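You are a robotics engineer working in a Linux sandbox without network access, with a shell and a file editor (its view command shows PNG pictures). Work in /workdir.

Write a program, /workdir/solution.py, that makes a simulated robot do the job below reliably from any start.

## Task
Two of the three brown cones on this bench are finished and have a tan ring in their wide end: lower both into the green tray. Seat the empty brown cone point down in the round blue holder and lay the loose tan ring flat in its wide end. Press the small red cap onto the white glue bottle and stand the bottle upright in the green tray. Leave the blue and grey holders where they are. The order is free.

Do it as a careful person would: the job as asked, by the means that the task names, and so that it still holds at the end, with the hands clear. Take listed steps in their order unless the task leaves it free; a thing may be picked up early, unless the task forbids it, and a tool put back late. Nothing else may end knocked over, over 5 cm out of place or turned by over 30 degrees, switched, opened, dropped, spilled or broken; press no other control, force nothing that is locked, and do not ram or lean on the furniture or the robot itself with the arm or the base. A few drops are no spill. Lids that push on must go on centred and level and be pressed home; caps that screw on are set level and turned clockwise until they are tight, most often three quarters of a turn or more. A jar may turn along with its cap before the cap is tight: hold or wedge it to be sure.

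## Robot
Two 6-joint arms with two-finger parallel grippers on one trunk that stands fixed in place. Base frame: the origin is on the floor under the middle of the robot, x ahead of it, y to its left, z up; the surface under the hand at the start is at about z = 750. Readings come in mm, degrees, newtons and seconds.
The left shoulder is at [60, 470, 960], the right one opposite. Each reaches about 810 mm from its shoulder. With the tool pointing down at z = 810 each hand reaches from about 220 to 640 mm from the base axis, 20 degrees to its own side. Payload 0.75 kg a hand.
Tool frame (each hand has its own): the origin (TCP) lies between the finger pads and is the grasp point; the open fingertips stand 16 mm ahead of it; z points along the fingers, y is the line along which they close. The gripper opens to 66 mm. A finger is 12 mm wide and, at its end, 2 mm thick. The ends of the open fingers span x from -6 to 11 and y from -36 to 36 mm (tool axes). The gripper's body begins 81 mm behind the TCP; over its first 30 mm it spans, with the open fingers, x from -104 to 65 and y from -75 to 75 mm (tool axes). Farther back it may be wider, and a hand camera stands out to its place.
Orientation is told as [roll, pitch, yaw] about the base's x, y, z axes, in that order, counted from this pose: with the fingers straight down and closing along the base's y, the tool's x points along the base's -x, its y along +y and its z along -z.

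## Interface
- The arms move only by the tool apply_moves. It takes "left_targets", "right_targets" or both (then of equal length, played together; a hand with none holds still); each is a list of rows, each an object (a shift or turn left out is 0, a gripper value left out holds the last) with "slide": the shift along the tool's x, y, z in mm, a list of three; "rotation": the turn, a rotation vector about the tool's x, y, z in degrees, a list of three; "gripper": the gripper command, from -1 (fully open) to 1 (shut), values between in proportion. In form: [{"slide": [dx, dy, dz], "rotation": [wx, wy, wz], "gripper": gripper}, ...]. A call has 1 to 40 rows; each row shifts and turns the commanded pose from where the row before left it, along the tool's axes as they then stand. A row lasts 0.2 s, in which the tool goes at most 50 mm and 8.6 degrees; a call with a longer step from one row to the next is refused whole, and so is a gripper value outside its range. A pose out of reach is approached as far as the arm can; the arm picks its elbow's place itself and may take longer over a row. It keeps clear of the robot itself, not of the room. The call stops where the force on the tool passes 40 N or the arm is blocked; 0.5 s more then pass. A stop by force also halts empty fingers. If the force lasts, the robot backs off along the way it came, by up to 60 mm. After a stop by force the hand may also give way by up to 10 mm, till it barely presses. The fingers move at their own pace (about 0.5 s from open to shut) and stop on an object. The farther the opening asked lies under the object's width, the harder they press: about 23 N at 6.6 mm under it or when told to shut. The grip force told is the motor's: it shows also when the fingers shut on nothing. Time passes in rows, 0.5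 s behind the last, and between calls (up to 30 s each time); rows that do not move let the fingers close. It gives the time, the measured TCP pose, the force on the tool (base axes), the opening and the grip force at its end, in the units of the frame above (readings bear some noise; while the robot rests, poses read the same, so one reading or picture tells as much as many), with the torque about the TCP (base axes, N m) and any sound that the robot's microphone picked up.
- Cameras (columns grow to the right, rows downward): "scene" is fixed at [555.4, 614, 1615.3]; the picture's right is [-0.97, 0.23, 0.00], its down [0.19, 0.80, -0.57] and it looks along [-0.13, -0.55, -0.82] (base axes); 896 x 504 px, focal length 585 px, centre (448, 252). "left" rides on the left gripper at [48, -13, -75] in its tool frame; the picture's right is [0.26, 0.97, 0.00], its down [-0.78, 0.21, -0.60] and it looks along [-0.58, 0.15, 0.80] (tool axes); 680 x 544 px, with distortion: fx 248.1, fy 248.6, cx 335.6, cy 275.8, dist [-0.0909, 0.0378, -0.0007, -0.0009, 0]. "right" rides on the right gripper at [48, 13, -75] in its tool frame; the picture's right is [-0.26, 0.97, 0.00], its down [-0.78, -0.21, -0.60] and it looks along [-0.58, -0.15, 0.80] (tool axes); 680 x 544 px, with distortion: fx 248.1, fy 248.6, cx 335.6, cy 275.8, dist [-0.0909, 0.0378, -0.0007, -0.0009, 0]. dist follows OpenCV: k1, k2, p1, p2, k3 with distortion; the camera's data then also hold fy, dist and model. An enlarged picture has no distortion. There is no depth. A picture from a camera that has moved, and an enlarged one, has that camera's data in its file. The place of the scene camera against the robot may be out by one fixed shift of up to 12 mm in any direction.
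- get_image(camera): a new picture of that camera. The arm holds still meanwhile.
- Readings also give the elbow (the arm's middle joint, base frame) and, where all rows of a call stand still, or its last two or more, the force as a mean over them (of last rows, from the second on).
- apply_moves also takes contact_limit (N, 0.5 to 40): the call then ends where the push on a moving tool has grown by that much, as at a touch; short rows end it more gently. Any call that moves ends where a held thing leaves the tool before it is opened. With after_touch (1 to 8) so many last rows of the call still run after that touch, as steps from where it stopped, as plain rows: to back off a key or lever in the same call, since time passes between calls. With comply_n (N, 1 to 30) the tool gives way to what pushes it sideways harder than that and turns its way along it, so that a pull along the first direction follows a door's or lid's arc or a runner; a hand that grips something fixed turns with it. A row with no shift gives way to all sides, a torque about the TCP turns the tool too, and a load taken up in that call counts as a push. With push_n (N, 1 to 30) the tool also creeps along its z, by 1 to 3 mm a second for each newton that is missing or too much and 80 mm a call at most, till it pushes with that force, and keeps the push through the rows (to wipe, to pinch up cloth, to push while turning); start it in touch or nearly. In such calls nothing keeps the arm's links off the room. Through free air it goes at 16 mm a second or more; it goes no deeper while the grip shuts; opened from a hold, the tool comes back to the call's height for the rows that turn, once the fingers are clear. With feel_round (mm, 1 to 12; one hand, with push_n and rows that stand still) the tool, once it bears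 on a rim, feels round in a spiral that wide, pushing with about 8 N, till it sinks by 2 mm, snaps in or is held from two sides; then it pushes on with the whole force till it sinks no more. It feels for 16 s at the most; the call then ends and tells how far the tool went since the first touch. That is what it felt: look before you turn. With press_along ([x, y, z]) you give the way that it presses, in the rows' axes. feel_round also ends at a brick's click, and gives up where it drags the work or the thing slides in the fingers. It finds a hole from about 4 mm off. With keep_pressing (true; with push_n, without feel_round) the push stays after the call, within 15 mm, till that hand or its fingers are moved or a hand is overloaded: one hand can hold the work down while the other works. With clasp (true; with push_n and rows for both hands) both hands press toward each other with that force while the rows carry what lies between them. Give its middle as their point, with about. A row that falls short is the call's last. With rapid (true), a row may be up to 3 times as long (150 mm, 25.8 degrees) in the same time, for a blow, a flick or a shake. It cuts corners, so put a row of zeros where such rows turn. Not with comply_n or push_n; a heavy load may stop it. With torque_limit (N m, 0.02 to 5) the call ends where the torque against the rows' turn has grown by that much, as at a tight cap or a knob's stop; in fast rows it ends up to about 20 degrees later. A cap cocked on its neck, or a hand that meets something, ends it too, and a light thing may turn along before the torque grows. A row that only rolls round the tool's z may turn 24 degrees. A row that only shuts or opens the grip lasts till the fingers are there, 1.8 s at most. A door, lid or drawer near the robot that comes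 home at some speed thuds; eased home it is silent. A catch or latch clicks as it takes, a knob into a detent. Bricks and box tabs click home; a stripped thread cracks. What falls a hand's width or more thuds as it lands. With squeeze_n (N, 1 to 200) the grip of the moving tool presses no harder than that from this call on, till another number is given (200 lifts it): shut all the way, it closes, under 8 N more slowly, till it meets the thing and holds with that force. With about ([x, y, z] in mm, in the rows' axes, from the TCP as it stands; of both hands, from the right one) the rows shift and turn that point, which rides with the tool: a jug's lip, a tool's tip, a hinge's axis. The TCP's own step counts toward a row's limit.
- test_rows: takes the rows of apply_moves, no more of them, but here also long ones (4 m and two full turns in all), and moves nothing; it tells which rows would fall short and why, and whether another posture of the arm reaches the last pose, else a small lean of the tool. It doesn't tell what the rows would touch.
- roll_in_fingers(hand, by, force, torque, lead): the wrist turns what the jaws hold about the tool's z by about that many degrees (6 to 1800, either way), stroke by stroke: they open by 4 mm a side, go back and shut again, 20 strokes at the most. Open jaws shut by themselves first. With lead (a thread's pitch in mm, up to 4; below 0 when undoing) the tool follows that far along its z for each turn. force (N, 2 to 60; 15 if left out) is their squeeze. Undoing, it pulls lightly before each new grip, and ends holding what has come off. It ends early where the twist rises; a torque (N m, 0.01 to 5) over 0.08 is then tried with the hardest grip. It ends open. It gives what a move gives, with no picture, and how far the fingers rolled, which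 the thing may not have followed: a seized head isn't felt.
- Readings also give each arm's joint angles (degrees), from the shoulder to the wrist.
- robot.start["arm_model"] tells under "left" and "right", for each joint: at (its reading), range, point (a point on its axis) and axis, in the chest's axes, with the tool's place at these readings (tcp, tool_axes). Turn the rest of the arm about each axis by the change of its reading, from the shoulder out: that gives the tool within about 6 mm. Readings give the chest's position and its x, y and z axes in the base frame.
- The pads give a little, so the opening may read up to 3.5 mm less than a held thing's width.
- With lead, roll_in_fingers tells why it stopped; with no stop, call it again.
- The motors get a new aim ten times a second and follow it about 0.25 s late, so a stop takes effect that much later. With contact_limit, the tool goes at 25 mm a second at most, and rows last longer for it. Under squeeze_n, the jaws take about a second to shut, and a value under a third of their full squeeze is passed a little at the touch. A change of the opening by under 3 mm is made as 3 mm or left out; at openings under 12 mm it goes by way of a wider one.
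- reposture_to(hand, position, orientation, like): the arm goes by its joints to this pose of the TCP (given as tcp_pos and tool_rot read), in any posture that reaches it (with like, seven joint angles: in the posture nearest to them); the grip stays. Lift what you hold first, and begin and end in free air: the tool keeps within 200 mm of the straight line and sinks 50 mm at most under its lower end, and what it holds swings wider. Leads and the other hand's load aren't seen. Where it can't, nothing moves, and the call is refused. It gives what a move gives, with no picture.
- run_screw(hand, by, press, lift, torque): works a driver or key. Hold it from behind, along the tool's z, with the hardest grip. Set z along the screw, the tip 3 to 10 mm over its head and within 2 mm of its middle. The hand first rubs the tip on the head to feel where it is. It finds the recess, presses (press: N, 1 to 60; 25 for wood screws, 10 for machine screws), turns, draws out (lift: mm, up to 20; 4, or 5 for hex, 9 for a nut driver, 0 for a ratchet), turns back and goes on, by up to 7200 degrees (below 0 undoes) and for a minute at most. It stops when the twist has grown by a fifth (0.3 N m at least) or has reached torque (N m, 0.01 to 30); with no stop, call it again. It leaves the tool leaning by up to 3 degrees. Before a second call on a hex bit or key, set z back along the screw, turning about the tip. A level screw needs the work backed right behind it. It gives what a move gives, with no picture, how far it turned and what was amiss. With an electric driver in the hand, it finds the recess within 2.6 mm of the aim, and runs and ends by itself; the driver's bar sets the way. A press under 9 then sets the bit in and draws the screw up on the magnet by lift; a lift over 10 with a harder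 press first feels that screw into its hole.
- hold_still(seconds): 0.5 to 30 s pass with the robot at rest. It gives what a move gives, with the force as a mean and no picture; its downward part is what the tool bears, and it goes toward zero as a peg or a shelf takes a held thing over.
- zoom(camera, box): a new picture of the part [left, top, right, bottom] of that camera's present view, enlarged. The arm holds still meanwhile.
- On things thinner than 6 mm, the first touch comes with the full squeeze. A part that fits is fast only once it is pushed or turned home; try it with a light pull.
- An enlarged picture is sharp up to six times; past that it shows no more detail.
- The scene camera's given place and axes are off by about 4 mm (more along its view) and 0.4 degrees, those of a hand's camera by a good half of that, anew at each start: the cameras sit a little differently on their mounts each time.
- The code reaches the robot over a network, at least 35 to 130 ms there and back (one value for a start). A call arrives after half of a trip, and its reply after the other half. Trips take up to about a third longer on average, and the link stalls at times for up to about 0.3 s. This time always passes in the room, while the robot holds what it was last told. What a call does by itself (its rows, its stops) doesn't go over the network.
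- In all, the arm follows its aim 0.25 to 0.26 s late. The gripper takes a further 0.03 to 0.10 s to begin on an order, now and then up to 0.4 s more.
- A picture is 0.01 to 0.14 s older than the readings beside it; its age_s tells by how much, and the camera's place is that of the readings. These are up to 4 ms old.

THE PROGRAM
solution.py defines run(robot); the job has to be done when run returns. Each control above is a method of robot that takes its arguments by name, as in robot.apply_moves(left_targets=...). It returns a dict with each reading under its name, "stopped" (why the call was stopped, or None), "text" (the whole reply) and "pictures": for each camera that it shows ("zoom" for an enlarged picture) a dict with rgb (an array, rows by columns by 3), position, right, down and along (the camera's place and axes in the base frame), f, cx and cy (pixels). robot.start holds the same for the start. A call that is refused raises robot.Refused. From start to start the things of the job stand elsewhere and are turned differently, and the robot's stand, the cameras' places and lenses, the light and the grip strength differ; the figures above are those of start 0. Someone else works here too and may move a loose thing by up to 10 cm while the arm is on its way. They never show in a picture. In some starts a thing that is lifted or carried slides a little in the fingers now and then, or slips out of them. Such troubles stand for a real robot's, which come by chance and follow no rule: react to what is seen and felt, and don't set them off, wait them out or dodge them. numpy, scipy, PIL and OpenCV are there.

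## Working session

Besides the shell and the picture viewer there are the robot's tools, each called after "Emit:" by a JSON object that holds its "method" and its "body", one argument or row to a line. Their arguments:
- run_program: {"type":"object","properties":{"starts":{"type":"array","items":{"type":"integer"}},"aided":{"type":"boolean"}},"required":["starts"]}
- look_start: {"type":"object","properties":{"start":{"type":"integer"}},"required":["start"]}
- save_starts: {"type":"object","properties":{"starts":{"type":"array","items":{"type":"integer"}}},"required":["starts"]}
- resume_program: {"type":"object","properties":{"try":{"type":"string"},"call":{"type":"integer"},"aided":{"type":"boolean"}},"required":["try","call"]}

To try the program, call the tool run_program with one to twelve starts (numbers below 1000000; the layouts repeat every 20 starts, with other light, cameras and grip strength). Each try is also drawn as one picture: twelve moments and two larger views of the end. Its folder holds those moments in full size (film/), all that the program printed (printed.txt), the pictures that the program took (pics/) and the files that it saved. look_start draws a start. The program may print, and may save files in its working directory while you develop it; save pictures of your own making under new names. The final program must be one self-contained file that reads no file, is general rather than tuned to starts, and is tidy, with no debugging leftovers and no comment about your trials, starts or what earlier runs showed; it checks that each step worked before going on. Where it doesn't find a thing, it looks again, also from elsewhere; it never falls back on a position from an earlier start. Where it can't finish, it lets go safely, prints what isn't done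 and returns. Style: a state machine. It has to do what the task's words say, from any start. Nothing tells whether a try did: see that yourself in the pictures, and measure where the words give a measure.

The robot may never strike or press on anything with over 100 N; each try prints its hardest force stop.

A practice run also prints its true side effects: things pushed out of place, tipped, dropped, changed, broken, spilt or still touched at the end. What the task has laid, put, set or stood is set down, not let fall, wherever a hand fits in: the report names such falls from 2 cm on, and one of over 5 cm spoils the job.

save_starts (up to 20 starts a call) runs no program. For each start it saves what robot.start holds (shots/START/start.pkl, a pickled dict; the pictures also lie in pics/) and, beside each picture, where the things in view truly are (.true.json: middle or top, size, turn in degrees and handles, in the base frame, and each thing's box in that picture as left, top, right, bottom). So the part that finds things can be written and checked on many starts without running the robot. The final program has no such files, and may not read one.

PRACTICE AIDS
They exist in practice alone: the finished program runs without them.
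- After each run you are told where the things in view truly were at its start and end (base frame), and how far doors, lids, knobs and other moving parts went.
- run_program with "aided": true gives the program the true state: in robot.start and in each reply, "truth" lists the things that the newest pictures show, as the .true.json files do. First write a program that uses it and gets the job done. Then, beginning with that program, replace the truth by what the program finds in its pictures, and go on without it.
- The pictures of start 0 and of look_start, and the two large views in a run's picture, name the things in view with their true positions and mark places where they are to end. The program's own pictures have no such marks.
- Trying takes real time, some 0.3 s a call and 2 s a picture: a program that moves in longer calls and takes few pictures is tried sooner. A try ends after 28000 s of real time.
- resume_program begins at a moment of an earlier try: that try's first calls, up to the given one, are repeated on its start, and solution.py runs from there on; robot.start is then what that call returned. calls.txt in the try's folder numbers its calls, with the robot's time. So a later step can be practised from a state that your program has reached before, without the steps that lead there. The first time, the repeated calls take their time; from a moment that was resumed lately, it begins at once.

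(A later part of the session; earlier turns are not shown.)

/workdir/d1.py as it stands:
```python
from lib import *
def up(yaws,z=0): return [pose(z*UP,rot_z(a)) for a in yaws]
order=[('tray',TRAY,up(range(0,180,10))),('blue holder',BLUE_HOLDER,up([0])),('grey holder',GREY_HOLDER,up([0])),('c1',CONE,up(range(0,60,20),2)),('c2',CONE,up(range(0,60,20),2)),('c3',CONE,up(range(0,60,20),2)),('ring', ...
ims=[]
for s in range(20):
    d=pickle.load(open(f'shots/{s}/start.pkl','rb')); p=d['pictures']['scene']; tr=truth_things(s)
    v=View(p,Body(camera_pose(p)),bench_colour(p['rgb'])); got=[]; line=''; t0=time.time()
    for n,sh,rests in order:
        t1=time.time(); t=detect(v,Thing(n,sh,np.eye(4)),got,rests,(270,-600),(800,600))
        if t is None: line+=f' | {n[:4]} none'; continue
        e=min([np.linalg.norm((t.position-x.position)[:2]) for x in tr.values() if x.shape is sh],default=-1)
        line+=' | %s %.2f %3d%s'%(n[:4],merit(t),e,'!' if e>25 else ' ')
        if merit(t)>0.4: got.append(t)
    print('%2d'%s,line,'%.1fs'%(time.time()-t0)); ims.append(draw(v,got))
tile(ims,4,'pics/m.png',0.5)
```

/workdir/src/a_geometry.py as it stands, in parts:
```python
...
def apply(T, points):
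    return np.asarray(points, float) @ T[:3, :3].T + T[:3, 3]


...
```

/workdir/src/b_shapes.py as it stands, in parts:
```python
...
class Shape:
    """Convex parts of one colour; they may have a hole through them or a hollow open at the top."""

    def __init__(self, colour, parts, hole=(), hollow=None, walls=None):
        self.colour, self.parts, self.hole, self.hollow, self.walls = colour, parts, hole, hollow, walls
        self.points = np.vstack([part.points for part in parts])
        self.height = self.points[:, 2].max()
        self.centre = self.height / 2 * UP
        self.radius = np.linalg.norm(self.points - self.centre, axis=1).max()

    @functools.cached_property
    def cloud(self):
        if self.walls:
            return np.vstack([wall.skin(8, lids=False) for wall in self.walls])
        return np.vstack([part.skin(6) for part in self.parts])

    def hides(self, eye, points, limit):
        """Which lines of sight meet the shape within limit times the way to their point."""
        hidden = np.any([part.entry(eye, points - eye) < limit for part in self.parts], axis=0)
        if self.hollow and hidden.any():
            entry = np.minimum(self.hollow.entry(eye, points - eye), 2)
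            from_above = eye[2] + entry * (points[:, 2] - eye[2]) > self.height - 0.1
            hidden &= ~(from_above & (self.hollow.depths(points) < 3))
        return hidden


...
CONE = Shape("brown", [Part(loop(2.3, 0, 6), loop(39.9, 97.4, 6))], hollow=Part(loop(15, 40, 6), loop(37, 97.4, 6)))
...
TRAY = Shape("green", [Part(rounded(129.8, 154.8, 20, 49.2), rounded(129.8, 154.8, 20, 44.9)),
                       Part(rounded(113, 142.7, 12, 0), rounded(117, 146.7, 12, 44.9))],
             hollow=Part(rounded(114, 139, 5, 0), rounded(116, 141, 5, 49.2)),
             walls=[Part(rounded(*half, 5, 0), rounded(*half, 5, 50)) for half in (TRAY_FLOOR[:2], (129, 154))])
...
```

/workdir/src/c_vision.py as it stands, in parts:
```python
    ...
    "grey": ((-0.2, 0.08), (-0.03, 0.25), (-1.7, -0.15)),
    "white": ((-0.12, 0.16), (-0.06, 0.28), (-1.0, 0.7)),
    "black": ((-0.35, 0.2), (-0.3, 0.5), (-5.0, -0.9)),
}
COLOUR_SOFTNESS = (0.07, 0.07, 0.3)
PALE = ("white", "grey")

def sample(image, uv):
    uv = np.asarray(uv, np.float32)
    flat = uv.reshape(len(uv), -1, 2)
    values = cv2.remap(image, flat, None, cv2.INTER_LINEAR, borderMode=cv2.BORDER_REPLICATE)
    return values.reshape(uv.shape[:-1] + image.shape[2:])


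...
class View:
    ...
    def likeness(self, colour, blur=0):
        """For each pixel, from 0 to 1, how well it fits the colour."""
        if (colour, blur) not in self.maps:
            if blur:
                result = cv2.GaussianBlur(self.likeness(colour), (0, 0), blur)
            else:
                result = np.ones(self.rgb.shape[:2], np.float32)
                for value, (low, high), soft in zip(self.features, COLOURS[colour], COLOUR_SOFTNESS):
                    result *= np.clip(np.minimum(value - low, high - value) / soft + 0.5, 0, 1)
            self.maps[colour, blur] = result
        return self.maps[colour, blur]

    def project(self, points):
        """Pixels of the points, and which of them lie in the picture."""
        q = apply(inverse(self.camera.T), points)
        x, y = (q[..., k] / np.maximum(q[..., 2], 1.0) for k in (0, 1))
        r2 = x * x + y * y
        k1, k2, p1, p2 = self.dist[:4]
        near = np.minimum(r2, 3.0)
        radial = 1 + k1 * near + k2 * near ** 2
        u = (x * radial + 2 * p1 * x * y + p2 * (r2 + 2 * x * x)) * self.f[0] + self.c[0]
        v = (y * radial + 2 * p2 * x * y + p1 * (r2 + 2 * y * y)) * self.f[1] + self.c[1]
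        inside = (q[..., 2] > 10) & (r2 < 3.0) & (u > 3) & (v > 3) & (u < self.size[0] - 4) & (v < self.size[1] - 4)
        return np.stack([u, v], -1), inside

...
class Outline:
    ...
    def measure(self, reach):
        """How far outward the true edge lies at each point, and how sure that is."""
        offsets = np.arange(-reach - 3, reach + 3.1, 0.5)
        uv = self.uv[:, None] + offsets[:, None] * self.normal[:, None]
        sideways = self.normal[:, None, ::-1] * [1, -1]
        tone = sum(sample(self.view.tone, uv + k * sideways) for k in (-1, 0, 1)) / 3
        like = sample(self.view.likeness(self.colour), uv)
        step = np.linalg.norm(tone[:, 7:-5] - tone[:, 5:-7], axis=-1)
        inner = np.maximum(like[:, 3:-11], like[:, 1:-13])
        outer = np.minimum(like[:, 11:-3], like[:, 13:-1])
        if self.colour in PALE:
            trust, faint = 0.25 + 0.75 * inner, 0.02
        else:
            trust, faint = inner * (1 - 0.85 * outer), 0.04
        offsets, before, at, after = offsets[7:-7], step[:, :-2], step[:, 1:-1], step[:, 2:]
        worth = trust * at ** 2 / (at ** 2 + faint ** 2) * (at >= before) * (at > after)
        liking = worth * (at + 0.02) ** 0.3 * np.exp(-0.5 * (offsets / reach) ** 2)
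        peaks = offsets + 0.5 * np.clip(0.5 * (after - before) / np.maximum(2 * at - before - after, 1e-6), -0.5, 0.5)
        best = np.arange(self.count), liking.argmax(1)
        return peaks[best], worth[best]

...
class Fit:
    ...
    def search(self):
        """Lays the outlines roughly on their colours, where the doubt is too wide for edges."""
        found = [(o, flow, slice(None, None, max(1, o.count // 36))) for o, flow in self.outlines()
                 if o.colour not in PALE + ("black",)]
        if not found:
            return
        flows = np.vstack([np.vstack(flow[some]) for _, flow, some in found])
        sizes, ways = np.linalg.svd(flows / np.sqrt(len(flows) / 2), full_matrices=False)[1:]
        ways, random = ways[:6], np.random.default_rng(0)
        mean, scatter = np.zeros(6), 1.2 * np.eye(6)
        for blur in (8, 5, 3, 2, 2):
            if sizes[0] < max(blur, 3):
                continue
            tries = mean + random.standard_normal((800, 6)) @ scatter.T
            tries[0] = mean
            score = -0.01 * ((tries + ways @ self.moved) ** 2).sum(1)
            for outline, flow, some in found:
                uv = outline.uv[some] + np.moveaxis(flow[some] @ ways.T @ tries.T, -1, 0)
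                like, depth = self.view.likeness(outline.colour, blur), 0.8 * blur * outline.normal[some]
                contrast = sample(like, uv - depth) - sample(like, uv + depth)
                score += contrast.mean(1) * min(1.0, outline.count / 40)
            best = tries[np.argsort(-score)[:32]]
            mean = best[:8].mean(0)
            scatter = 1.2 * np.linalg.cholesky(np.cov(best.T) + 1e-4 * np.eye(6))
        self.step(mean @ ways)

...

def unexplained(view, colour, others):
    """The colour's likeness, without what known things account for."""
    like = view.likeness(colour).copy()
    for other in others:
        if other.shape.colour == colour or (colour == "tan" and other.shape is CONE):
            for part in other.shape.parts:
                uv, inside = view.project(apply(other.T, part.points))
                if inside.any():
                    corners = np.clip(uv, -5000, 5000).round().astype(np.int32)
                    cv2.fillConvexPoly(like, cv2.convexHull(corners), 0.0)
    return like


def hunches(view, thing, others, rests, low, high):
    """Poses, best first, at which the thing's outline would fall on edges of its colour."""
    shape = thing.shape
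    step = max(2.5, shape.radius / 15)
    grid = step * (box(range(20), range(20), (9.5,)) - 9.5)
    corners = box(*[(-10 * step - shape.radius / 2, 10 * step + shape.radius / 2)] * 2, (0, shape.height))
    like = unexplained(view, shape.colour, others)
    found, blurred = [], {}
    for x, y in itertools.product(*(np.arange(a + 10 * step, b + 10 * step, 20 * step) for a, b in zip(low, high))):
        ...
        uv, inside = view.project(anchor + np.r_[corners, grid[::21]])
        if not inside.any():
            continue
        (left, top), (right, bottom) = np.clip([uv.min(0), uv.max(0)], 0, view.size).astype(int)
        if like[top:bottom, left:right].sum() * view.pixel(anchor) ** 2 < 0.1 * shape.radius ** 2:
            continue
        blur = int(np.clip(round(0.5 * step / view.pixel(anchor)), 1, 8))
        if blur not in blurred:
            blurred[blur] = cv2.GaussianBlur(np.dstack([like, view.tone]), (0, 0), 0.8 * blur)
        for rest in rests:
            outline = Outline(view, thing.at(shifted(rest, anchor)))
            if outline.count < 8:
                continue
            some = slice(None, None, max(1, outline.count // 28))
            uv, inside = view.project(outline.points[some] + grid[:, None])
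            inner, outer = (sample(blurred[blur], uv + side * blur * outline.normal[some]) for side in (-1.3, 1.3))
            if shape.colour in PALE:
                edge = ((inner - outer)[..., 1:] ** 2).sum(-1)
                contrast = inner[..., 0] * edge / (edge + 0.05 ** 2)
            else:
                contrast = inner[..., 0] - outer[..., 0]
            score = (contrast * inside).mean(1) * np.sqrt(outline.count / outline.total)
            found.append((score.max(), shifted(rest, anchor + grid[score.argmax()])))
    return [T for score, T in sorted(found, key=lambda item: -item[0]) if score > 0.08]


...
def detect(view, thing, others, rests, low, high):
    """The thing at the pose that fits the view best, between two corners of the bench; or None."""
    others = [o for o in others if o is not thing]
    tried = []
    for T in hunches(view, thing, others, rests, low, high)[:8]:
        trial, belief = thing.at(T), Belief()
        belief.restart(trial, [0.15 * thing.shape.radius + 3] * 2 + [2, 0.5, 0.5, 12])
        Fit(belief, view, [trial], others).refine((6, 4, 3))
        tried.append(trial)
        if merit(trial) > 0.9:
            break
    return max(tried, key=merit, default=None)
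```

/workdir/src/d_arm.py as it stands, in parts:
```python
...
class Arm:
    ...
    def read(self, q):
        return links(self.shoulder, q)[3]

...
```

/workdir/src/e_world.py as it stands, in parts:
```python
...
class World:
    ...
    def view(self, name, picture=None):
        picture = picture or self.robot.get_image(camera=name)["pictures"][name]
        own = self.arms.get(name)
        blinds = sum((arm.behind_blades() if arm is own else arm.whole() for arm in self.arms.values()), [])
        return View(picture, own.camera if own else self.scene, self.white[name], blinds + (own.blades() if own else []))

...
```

View /workdir/pics/m.png

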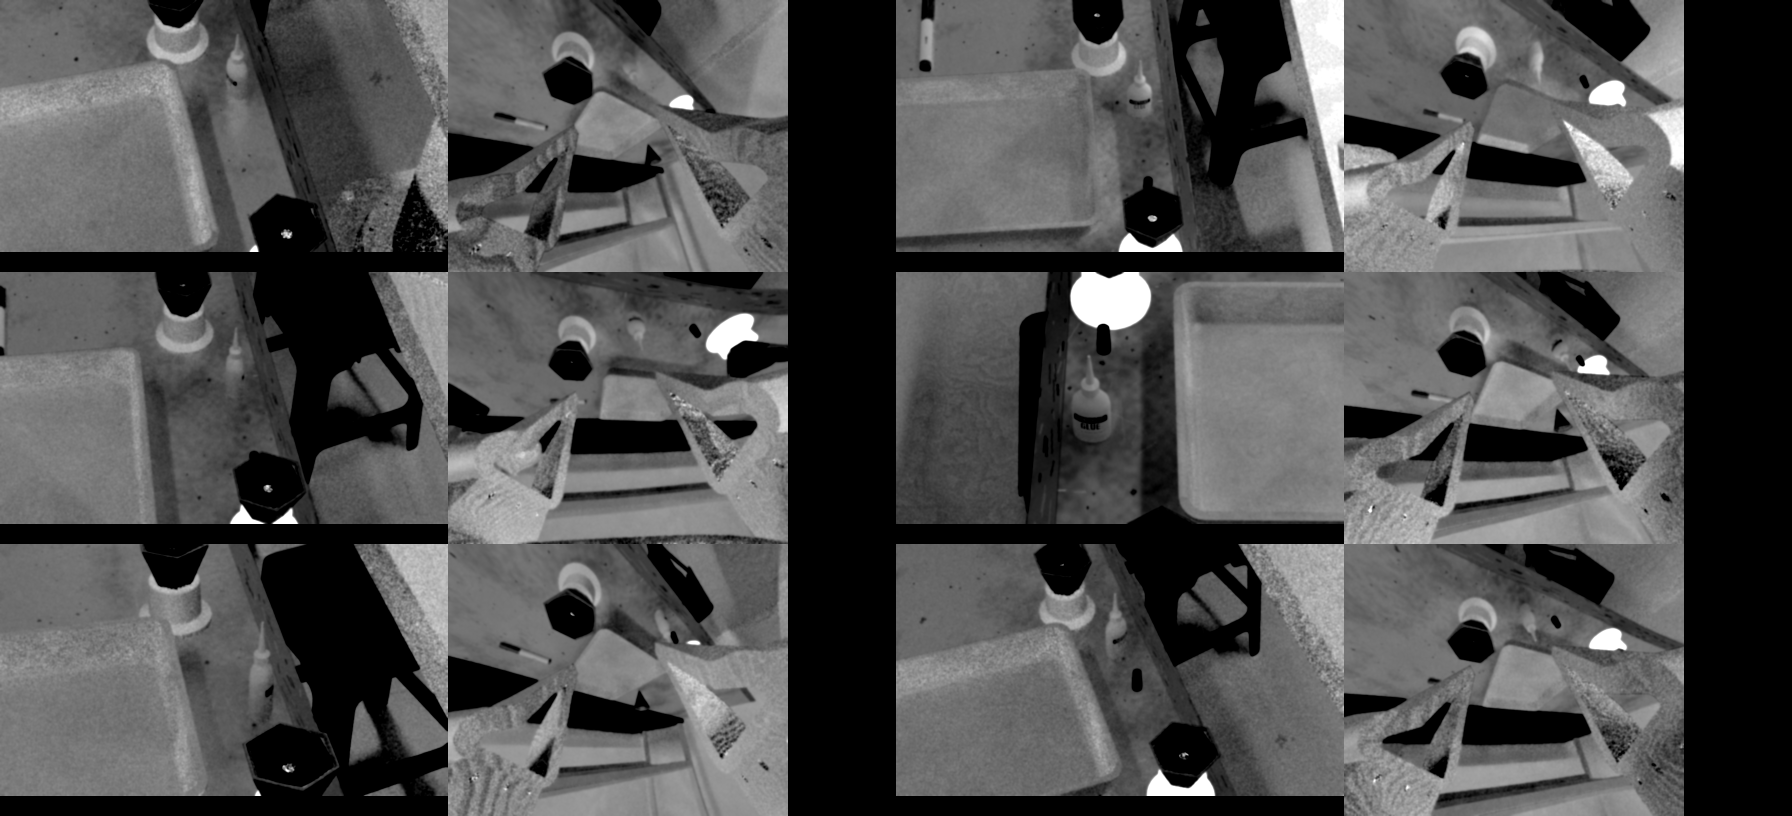

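```bash
cd /workdir; python - <<'E'
p='src/c_vision.py'; s=open(p).read()
s=s.replace('''    "white": ((-0.12, 0.16), (-0.06, 0.28), (-1.0, 0.7)),
''','''    "white": ((-0.2, 0.2), (-0.2, 0.3), (-1.2, 0.9)),
''')
s=s.replace('''                    result *= np.clip(np.minimum(value - low, high - value) / soft + 0.5, 0, 1)
''','''                    result *= np.clip(np.minimum(value - low, high - value) / soft + 0.5, 0, 1)
                if colour == "white":
                    result *= np.clip(0.15 + self.coolness(result) / 0.08, 0, 1)
''')
s=s.replace('''    def project(self, points):''','''    def coolness(self, pale):
        """How much bluer each pixel is than the pale ones around it; this tells white from the bench."""
        cool = self.features[1] - 0.5 * self.features[0]
        sums = [cv2.blur(cv2.blur(image, (121, 121)), (121, 121)) for image in (cool * pale, pale)]
        overall = (cool * pale).sum() / (pale.sum() + 1)
        return cv2.GaussianBlur(cool, (0, 0), 0.8) - (sums[0] + 0.2 * overall) / (sums[1] + 0.2)

    def project(self, points):''')
s=s.replace('''        if self.colour in PALE:
            trust, faint = 0.25 + 0.75 * inner, 0.02
''','''        if self.colour == "white":
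            step = np.hypot(step, 0.05 * np.maximum(like[:, 5:-7] - like[:, 7:-5], 0))
        if self.colour in PALE:
            trust, faint = (0.2 + 0.8 * inner) * (1 - 0.5 * outer), 0.015
''')
s=s.replace('''        like = sample(self.view.likeness(self.colour), uv)
''','''        like = sum(sample(self.view.likeness(self.colour), uv + k * sideways) for k in (-1, 0, 1)) / 3
''')
s=s.replace('''            blurred[blur] = cv2.GaussianBlur(np.dstack([like, view.tone]), (0, 0), 0.8 * blur)''','''            blurred[blur] = cv2.GaussianBlur(like, (0, 0), 0.8 * blur)''')
s=s.replace('''            if shape.colour in PALE:
                edge = ((inner - outer)[..., 1:] ** 2).sum(-1)
                contrast = inner[..., 0] * edge / (edge + 0.05 ** 2)
            else:
                contrast = inner[..., 0] - outer[..., 0]
            score = (contrast * inside).mean(1)''','''            score = ((inner - outer) * inside).mean(1)''')
s=s.replace('''if o.colour not in PALE + ("black",)]''','''if o.colour != "black"]''')
s=s.replace('''        if other.shape.colour == colour or (colour == "tan" and other.shape is CONE):''','''        if other.shape.colour == colour or (colour, other.shape.colour) in (("tan", "brown"), ("white", "grey")):''')
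open(p,'w').write(s)
E
timeout 500 python d3.py; timeout 500 python d1.py
```

```text
start 0
scene 1.00 0.59 27 [4, 4, 35, 1, 1, 35, 34, 36, 243, 243, 67, 232]
left 0.70 0.52 62 [295, 194, 194, 299, 299, 217, 194, 303, 190, 268, 273, 272]
right 1.00 0.46 42 [58, 55, 63, 58, 69, 199, 55, 66, 71, 60, 71, 60]
start 3
scene 1.00 0.72 47 [2, 3, 2, 191, 176, 194, 184, 3, 311, 314, 115, 314]
right 0.00 0.00 27 [203, 203, 207, 196, 162, 162, 165, 162, 275, 303, 243, 383]
right 1.00 0.71 36 [2, 2, 3, 3, 276, 242, 330, 213, 333, 269, 220, 323]
start 4
scene 1.00 0.62 47 [4, 4, 4, 4, 24, 351, 24, 24, 348, 353, 351, 22]
right 0.55 0.51 50 [157, 157, 157, 157, 193, 6, 2, 263, 193, 430, 422, 1]
right 1.00 0.51 46 [1, 1, 1, 6, 282, 281, 242, 246, 274, 241, 285, 339]
start 8
scene 1.00 0.76 33 [2, 2, 2, 53, 169, 165, 167, 3, 167, 44, 53, 93]
left 0.98 0.61 62 [5, 5, 129, 5, 2, 73, 193, 145, 152, 73, 76, 148]
right 1.00 0.46 65 [131, 131, 134, 349, 146, 397, 354, 357, 202, 144, 142, 134]
start 12
scene 1.00 0.60 34 [1, 1, 1, 40, 4, 59, 131, 158, 40, 145, 235, 158]
left 0.85 0.41 36 [222, 151, 218, 106, 106, 223, 158, 102, 226, 158, 146, 106]
right 0.86 0.73 44 [1, 103, 2, 91, 133, 134, 101, 129, 106, 599, 525, 603]
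start 16
scene 1.00 0.59 39 [2, 2, 1, 2, 17, 17, 16, 17, 71, 209, 209, 200]
right 0.61 0.50 29 [87, 169, 294, 210, 169, 242, 214, 271, 294, 287, 240, 259]
right 1.00 0.65 46 [3, 3, 1, 3, 291, 291, 287, 245, 245, 70, 298, 242]
 0  | tray 0.68   6  | blue 0.66   3  | grey 0.74   4  | c1 0.98   5  | c2 0.86   5  | c3 0.81   4  | ring 0.76   4  | cap 0.52  90! | bott 0.69   2  1.5s
 1  | tray 0.47  20  | blue 0.77  17  | grey 0.77  22  | c1 0.90  16  | c2 0.86  20  | c3 0.59  18  | ring 0.90  16  | cap 0.96  18  | bott 0.75  18  1.5s
 2  | tray 0.49   8  | blue 0.70   8  | grey 0.56   9  | c1 0.95   8  | c2 0.95  10  | c3 0.61   7  | ring 0.84   6  | cap 0.92  12  | bott 0.37 346! 1.5s
 3  | tray 0.69   7  | blue 0.69   6  | grey 0.41 191! | c1 0.97   7  | c2 0.96   5  | c3 0.70   4  | ring 0.80   6  | cap 0.65 286! | bott 0.60   5  1.5s
 4  | tray 0.77   3  | blue 0.68   4  | grey 0.81   4  | c1 0.90   4  | c2 0.95   4  | c3 0.83   3  | ring 0.94   4  | cap 0.60 102! | bott 0.36  71! 1.3s
 5  | tray 0.44   4  | blue 0.77   4  | grey 0.71   1  | c1 0.93  12  | c2 0.92   0  | c3 0.89   3  | ring 0.86  11  | cap 1.00   2  | bott 0.32  39! 1.6s
 6  | tray 0.62   9  | blue 0.72   8  | grey 0.66   7  | c1 0.93  13  | c2 0.89   8  | c3 0.69   7  | ring 0.84  12  | cap 0.99   7  | bott 0.82   6  1.5s
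 7  | tray 0.86  15  | blue 0.68  19  | grey 0.63  15  | c1 0.98  21  | c2 0.95  18  | c3 0.85  14  | ring 0.90  24  | cap 1.00  18  | bott 0.68  16  1.5s
 8  | tray 0.72  11  | blue 0.65  12  | grey 0.67  10  | c1 0.99  15  | c2 0.93  11  | c3 0.87   9  | ring 0.89  16  | cap 0.99  12  | bott 0.56  10  1.3s
 9  | tray 0.75   8  | blue 0.71  10  | grey 0.76   9  | c1 0.98  10  | c2 0.87  10  | c3 0.84   9  | ring 0.74  10  | cap 0.81   9  | bott 0.76  10  1.4s
10  | tray 0.72   5  | blue 0.73   8  | grey 0.75   6  | c1 0.98   6  | c2 0.95   8  | c3 0.68   8  | ring 0.92  10  | cap 0.75   8  | bott 0.80   7  1.1s
11  | tray 0.63   5  | blue 0.76   8  | grey 0.48  51! | c1 0.97  14  | c2 0.89   6  | c3 0.67   3  | ring 0.86  13  | cap 1.00   7  | bott 0.65   6  1.4s
12  | tray 0.68   8  | blue 0.72   8  | grey 0.66  12  | c1 0.89   7  | c2 0.80  11  | c3 0.68  10  | ring 0.85   7  | cap 0.59 578! | bott 0.37 606! 1.6s
13  | tray 0.55   7  | blue 0.78   5  | grey 0.75   8  | c1 0.99   8  | c2 0.90   3  | c3 0.89   5  | ring 0.88   4  | cap 0.98   6  | bott 0.58   7  1.5s
14  | tray 0.82  13  | blue 0.70  13  | grey 0.73  15  | c1 0.92  14  | c2 0.79  12  | c3 0.59  13  | ring 0.90  13  | cap 0.66 455! | bott 0.71  16  1.6s
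15  | tray 0.55  11  | blue 0.72   9  | grey 0.73  15  | c1 0.83  12  | c2 0.79  13  | c3 0.77   9  | ring 0.83   7  | cap 0.57 131! | bott 0.80  15  1.7s
16  | tray 0.70   5  | blue 0.71   4  | grey 0.78   6  | c1 0.93   5  | c2 0.93   2  | c3 0.90   4  | ring 0.80   4  | cap 0.54  78! | bott 0.51   6  1.5s
17  | tray 0.71   6  | blue 0.69   5  | grey 0.77   7  | c1 0.91   5  | c2 0.97   8  | c3 0.81   5  | ring 0.79   4  | cap 0.51 448! | bott 0.78   6  1.6s
18  | tray 0.87   4  | blue 0.67   5  | grey 0.71   6  | c1 1.00   4  | c2 0.82   5  | c3 0.81   7  | ring 0.92   4  | cap 0.91   6  | bott 0.77   5  1.4s
19  | tray 0.61  38! | blue 0.66   3  | grey 0.73   4  | c1 0.94   5  | c2 0.90   6  | c3 0.87   1  | ring 0.96   3  | cap 0.79   4  | bott 0.73   4  1.5s
```

```bash
cd /workdir; python - <<'E'
p='src/c_vision.py'; s=open(p).read()
s=s.replace('''                if colour == "white":
                    result *= np.clip(0.15 + self.coolness(result) / 0.08, 0, 1)
''','''                if colour in PALE:
                    result *= np.clip(0.15 + self.coolness / PALE[colour], 0, 1)
''')
s=s.replace('''PALE = ("white", "grey")''','''PALE = {"white": 0.08, "grey": 0.12}''')
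s=s.replace('''    "white": ((-0.2, 0.2), (-0.2, 0.3), (-1.2, 0.9)),
''','''    "white": ((-0.2, 0.2), (-0.2, 0.3), (-1.2, 0.9)),
    "bench": ((-0.15, 0.2), (-0.2, 0.15), (-1.2, 0.9)),
''')
s=s.replace('''    def coolness(self, pale):
        """How much bluer each pixel is than the pale ones around it; this tells white from the bench."""
        cool = self.features[1] - 0.5 * self.features[0]
''','''    @functools.cached_property
    def coolness(self):
        """How much bluer each pixel is than the bench around it; this tells pale things from the bench."""
        cool, pale = self.features[1] - 0.5 * self.features[0], self.likeness("bench")
''')
s=s.replace('''        if self.colour == "white":
            step = np.hypot(step, 0.05 * np.maximum(like[:, 5:-7] - like[:, 7:-5], 0))
        if self.colour in PALE:
''','''        if self.colour in PALE:
            step = np.hypot(step, 0.05 * np.maximum(like[:, 5:-7] - like[:, 7:-5], 0))
''')
a=s.index('def unexplained'); b=s.index('def hunches')
s=s[:a]+'''def unexplained(view, colour, others):
    """The colour's likeness, without what known things account for."""
    like = view.likeness(colour).copy()
    for other in others:
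        if other.shape is not TRAY and (other.shape.colour == colour or colour in ("tan", "white")):
            for part in other.shape.parts:
                uv, inside = view.project(apply(other.T, part.points))
                if inside.any():
                    corners = np.clip(uv, -5000, 5000).round().astype(np.int32)
                    cv2.fillConvexPoly(like, cv2.convexHull(corners), 0.0)
    return like


'''+s[b:]
s=s.replace('''    return [T for score, T in sorted(found, key=lambda item: -item[0]) if score > 0.08]
''','''    best = []
    for score, T in sorted(found, key=lambda item: -item[0]):
        alike = sum(np.linalg.norm(apply(T, shape.centre) - apply(B, shape.centre)) < shape.radius / 2 for B in best)
        if score > 0.08 and alike < 4 and len(best) < 12:
            best.append(T)
    return best
''')
s=s.replace("hunches(view, thing, others, rests, low, high)[:8]","hunches(view, thing, others, rests, low, high)")
open(p,'w').write(s)
E
timeout 500 python d3.py; timeout 500 python d1.py
```

```text
start 0
scene 1.00 0.59 12 [4, 4, 35, 1, 1, 35, 34, 36, 243, 232, 68, 232]
left 0.70 0.53 12 [202, 194, 299, 295, 299, 194, 206, 303, 190, 190, 273, 268]
right 1.00 0.45 12 [56, 53, 63, 58, 66, 69, 66, 117, 337, 338, 335, 337]
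start 3
scene 1.00 0.72 12 [2, 3, 2, 191, 194, 176, 184, 3, 311, 314, 115, 314]
right 0.00 0.00 12 [223, 223, 306, 383, 329, 275, 307, 304, 241, 187, 204, 279]
right 1.00 0.72 12 [2, 2, 3, 3, 242, 330, 213, 333, 210, 323, 330, 352]
start 4
scene 1.00 0.63 12 [4, 4, 4, 4, 24, 351, 24, 24, 348, 353, 351, 164]
right 0.55 0.52 12 [6, 274, 2, 157, 153, 266, 430, 422, 274, 157, 1, 281]
right 1.00 0.51 12 [1, 1, 6, 1, 275, 251, 274, 476, 274, 477, 339, 250]
start 8
scene 1.00 0.76 12 [2, 2, 2, 169, 171, 165, 49, 42, 165, 45, 53, 75]
left 0.98 0.61 12 [5, 5, 5, 2, 73, 193, 137, 124, 129, 73, 76, 82]
right 1.00 0.46 12 [131, 131, 134, 349, 145, 144, 354, 357, 397, 287, 287, 134]
start 12
scene 1.00 0.60 12 [1, 1, 1, 40, 4, 235, 59, 131, 40, 158, 155, 172]
left 0.85 0.39 12 [222, 218, 226, 124, 106, 106, 223, 102, 1, 97, 197, 151]
right 0.86 0.73 12 [1, 103, 91, 133, 134, 2, 101, 129, 106, 599, 17, 525]
start 16
scene 1.00 0.60 12 [2, 2, 1, 2, 71, 209, 205, 74, 224, 213, 196, 85]
right 0.61 0.51 12 [87, 269, 284, 162, 298, 169, 207, 269, 173, 244, 240, 162]
right 1.00 0.65 12 [3, 3, 1, 3, 295, 288, 291, 70, 246, 242, 231, 74]
 0  | tray 0.68   6  | blue 0.66   3  | grey 0.72   4  | c1 0.98   5  | c2 0.86   5  | c3 0.81   4  | ring 0.76   4  | cap 0.59  96! | bott 0.72   2  1.7s
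 1  | tray 0.47  20  | blue 0.77  17  | grey 0.72  25! | c1 0.90  16  | c2 0.86  20  | c3 0.59  18  | ring 0.90  16  | cap 0.96  18  | bott 0.76  18  1.6s
 2  | tray 0.48   7  | blue 0.70   8  | grey 0.65  11  | c1 0.95   8  | c2 0.95  10  | c3 0.61   7  | ring 0.84   6  | cap 0.92  12  | bott 0.46  13  1.5s
 3  | tray 0.69   7  | blue 0.69   6  | grey 0.68   6  | c1 0.97   7  | c2 0.96   5  | c3 0.91   4  | ring 0.80   6  | cap 0.65 286! | bott 0.62   5  1.5s
 4  | tray 0.77   3  | blue 0.68   4  | grey 0.75   4  | c1 0.90   4  | c2 0.95   4  | c3 0.83   3  | ring 0.94   4  | cap 0.60 102! | bott 0.49   4  1.3s
 5  | tray 0.44   4  | blue 0.77   4  | grey 0.64   1  | c1 0.93  12  | c2 0.92   0  | c3 0.89   3  | ring 0.84  11  | cap 1.00   2  | bott 0.56   3  1.6s
 6  | tray 0.62   9  | blue 0.72   8  | grey 0.61   7  | c1 0.93  13  | c2 0.88   8  | c3 0.69   7  | ring 0.84  12  | cap 0.99   7  | bott 0.85   6  1.6s
 7  | tray 0.86  15  | blue 0.68  19  | grey 0.65  15  | c1 0.98  21  | c2 0.95  18  | c3 0.85  14  | ring 0.90  24  | cap 1.00  18  | bott 0.69  16  1.6s
 8  | tray 0.72  11  | blue 0.65  12  | grey 0.66  10  | c1 0.99  15  | c2 0.93  11  | c3 0.87   9  | ring 0.89  16  | cap 0.99  12  | bott 0.56  10  1.5s
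 9  | tray 0.74   8  | blue 0.71  10  | grey 0.71   9  | c1 0.98  10  | c2 0.87  10  | c3 0.84   9  | ring 0.74  10  | cap 0.81   9  | bott 0.75  10  1.6s
10  | tray 0.72   5  | blue 0.73   8  | grey 0.76   6  | c1 0.98   6  | c2 0.95   8  | c3 0.68   8  | ring 0.92  10  | cap 0.75   8  | bott 0.82   7  1.2s
11  | tray 0.63   5  | blue 0.76   8  | grey 0.67   5  | c1 0.97  14  | c2 0.89   6  | c3 0.83   3  | ring 0.86  13  | cap 1.00   7  | bott 0.65   6  1.5s
12  | tray 0.68   8  | blue 0.72   8  | grey 0.52   7  | c1 0.89   7  | c2 0.80  11  | c3 0.68  10  | ring 0.85   7  | cap 0.59 578! | bott 0.57  13  1.7s
13  | tray 0.55   7  | blue 0.78   5  | grey 0.70   8  | c1 0.99   8  | c2 0.90   3  | c3 0.89   5  | ring 0.88   4  | cap 0.98   6  | bott 0.60   7  1.6s
14  | tray 0.82  13  | blue 0.70  13  | grey 0.68  14  | c1 0.92  14  | c2 0.79  12  | c3 0.60  13  | ring 0.90  13  | cap 0.66 455! | bott 0.72  16  1.7s
15  | tray 0.55  11  | blue 0.72   9  | grey 0.74  15  | c1 0.83  13  | c2 0.79  13  | c3 0.77   9  | ring 0.83   7  | cap 0.58 276! | bott 0.84  15  1.7s
16  | tray 0.70   5  | blue 0.71   4  | grey 0.71   6  | c1 0.93   5  | c2 0.93   2  | c3 0.90   4  | ring 0.78   4  | cap 0.92   5  | bott 0.52   6  1.6s
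17  | tray 0.71   6  | blue 0.69   5  | grey 0.70   7  | c1 0.91   5  | c2 0.97   8  | c3 0.81   5  | ring 0.78   4  | cap 0.51 448! | bott 0.78   6  1.6s
18  | tray 0.87   4  | blue 0.67   5  | grey 0.62   6  | c1 1.00   4  | c2 0.82   5  | c3 0.81   7  | ring 0.92   4  | cap 0.91   6  | bott 0.78   5  1.5s
19  | tray 0.61  38! | blue 0.66   3  | grey 0.68   3  | c1 0.90   6  | c2 0.94   5  | c3 0.87   1  | ring 0.96   3  | cap 0.79   4  | bott 0.75   4  1.5s
```

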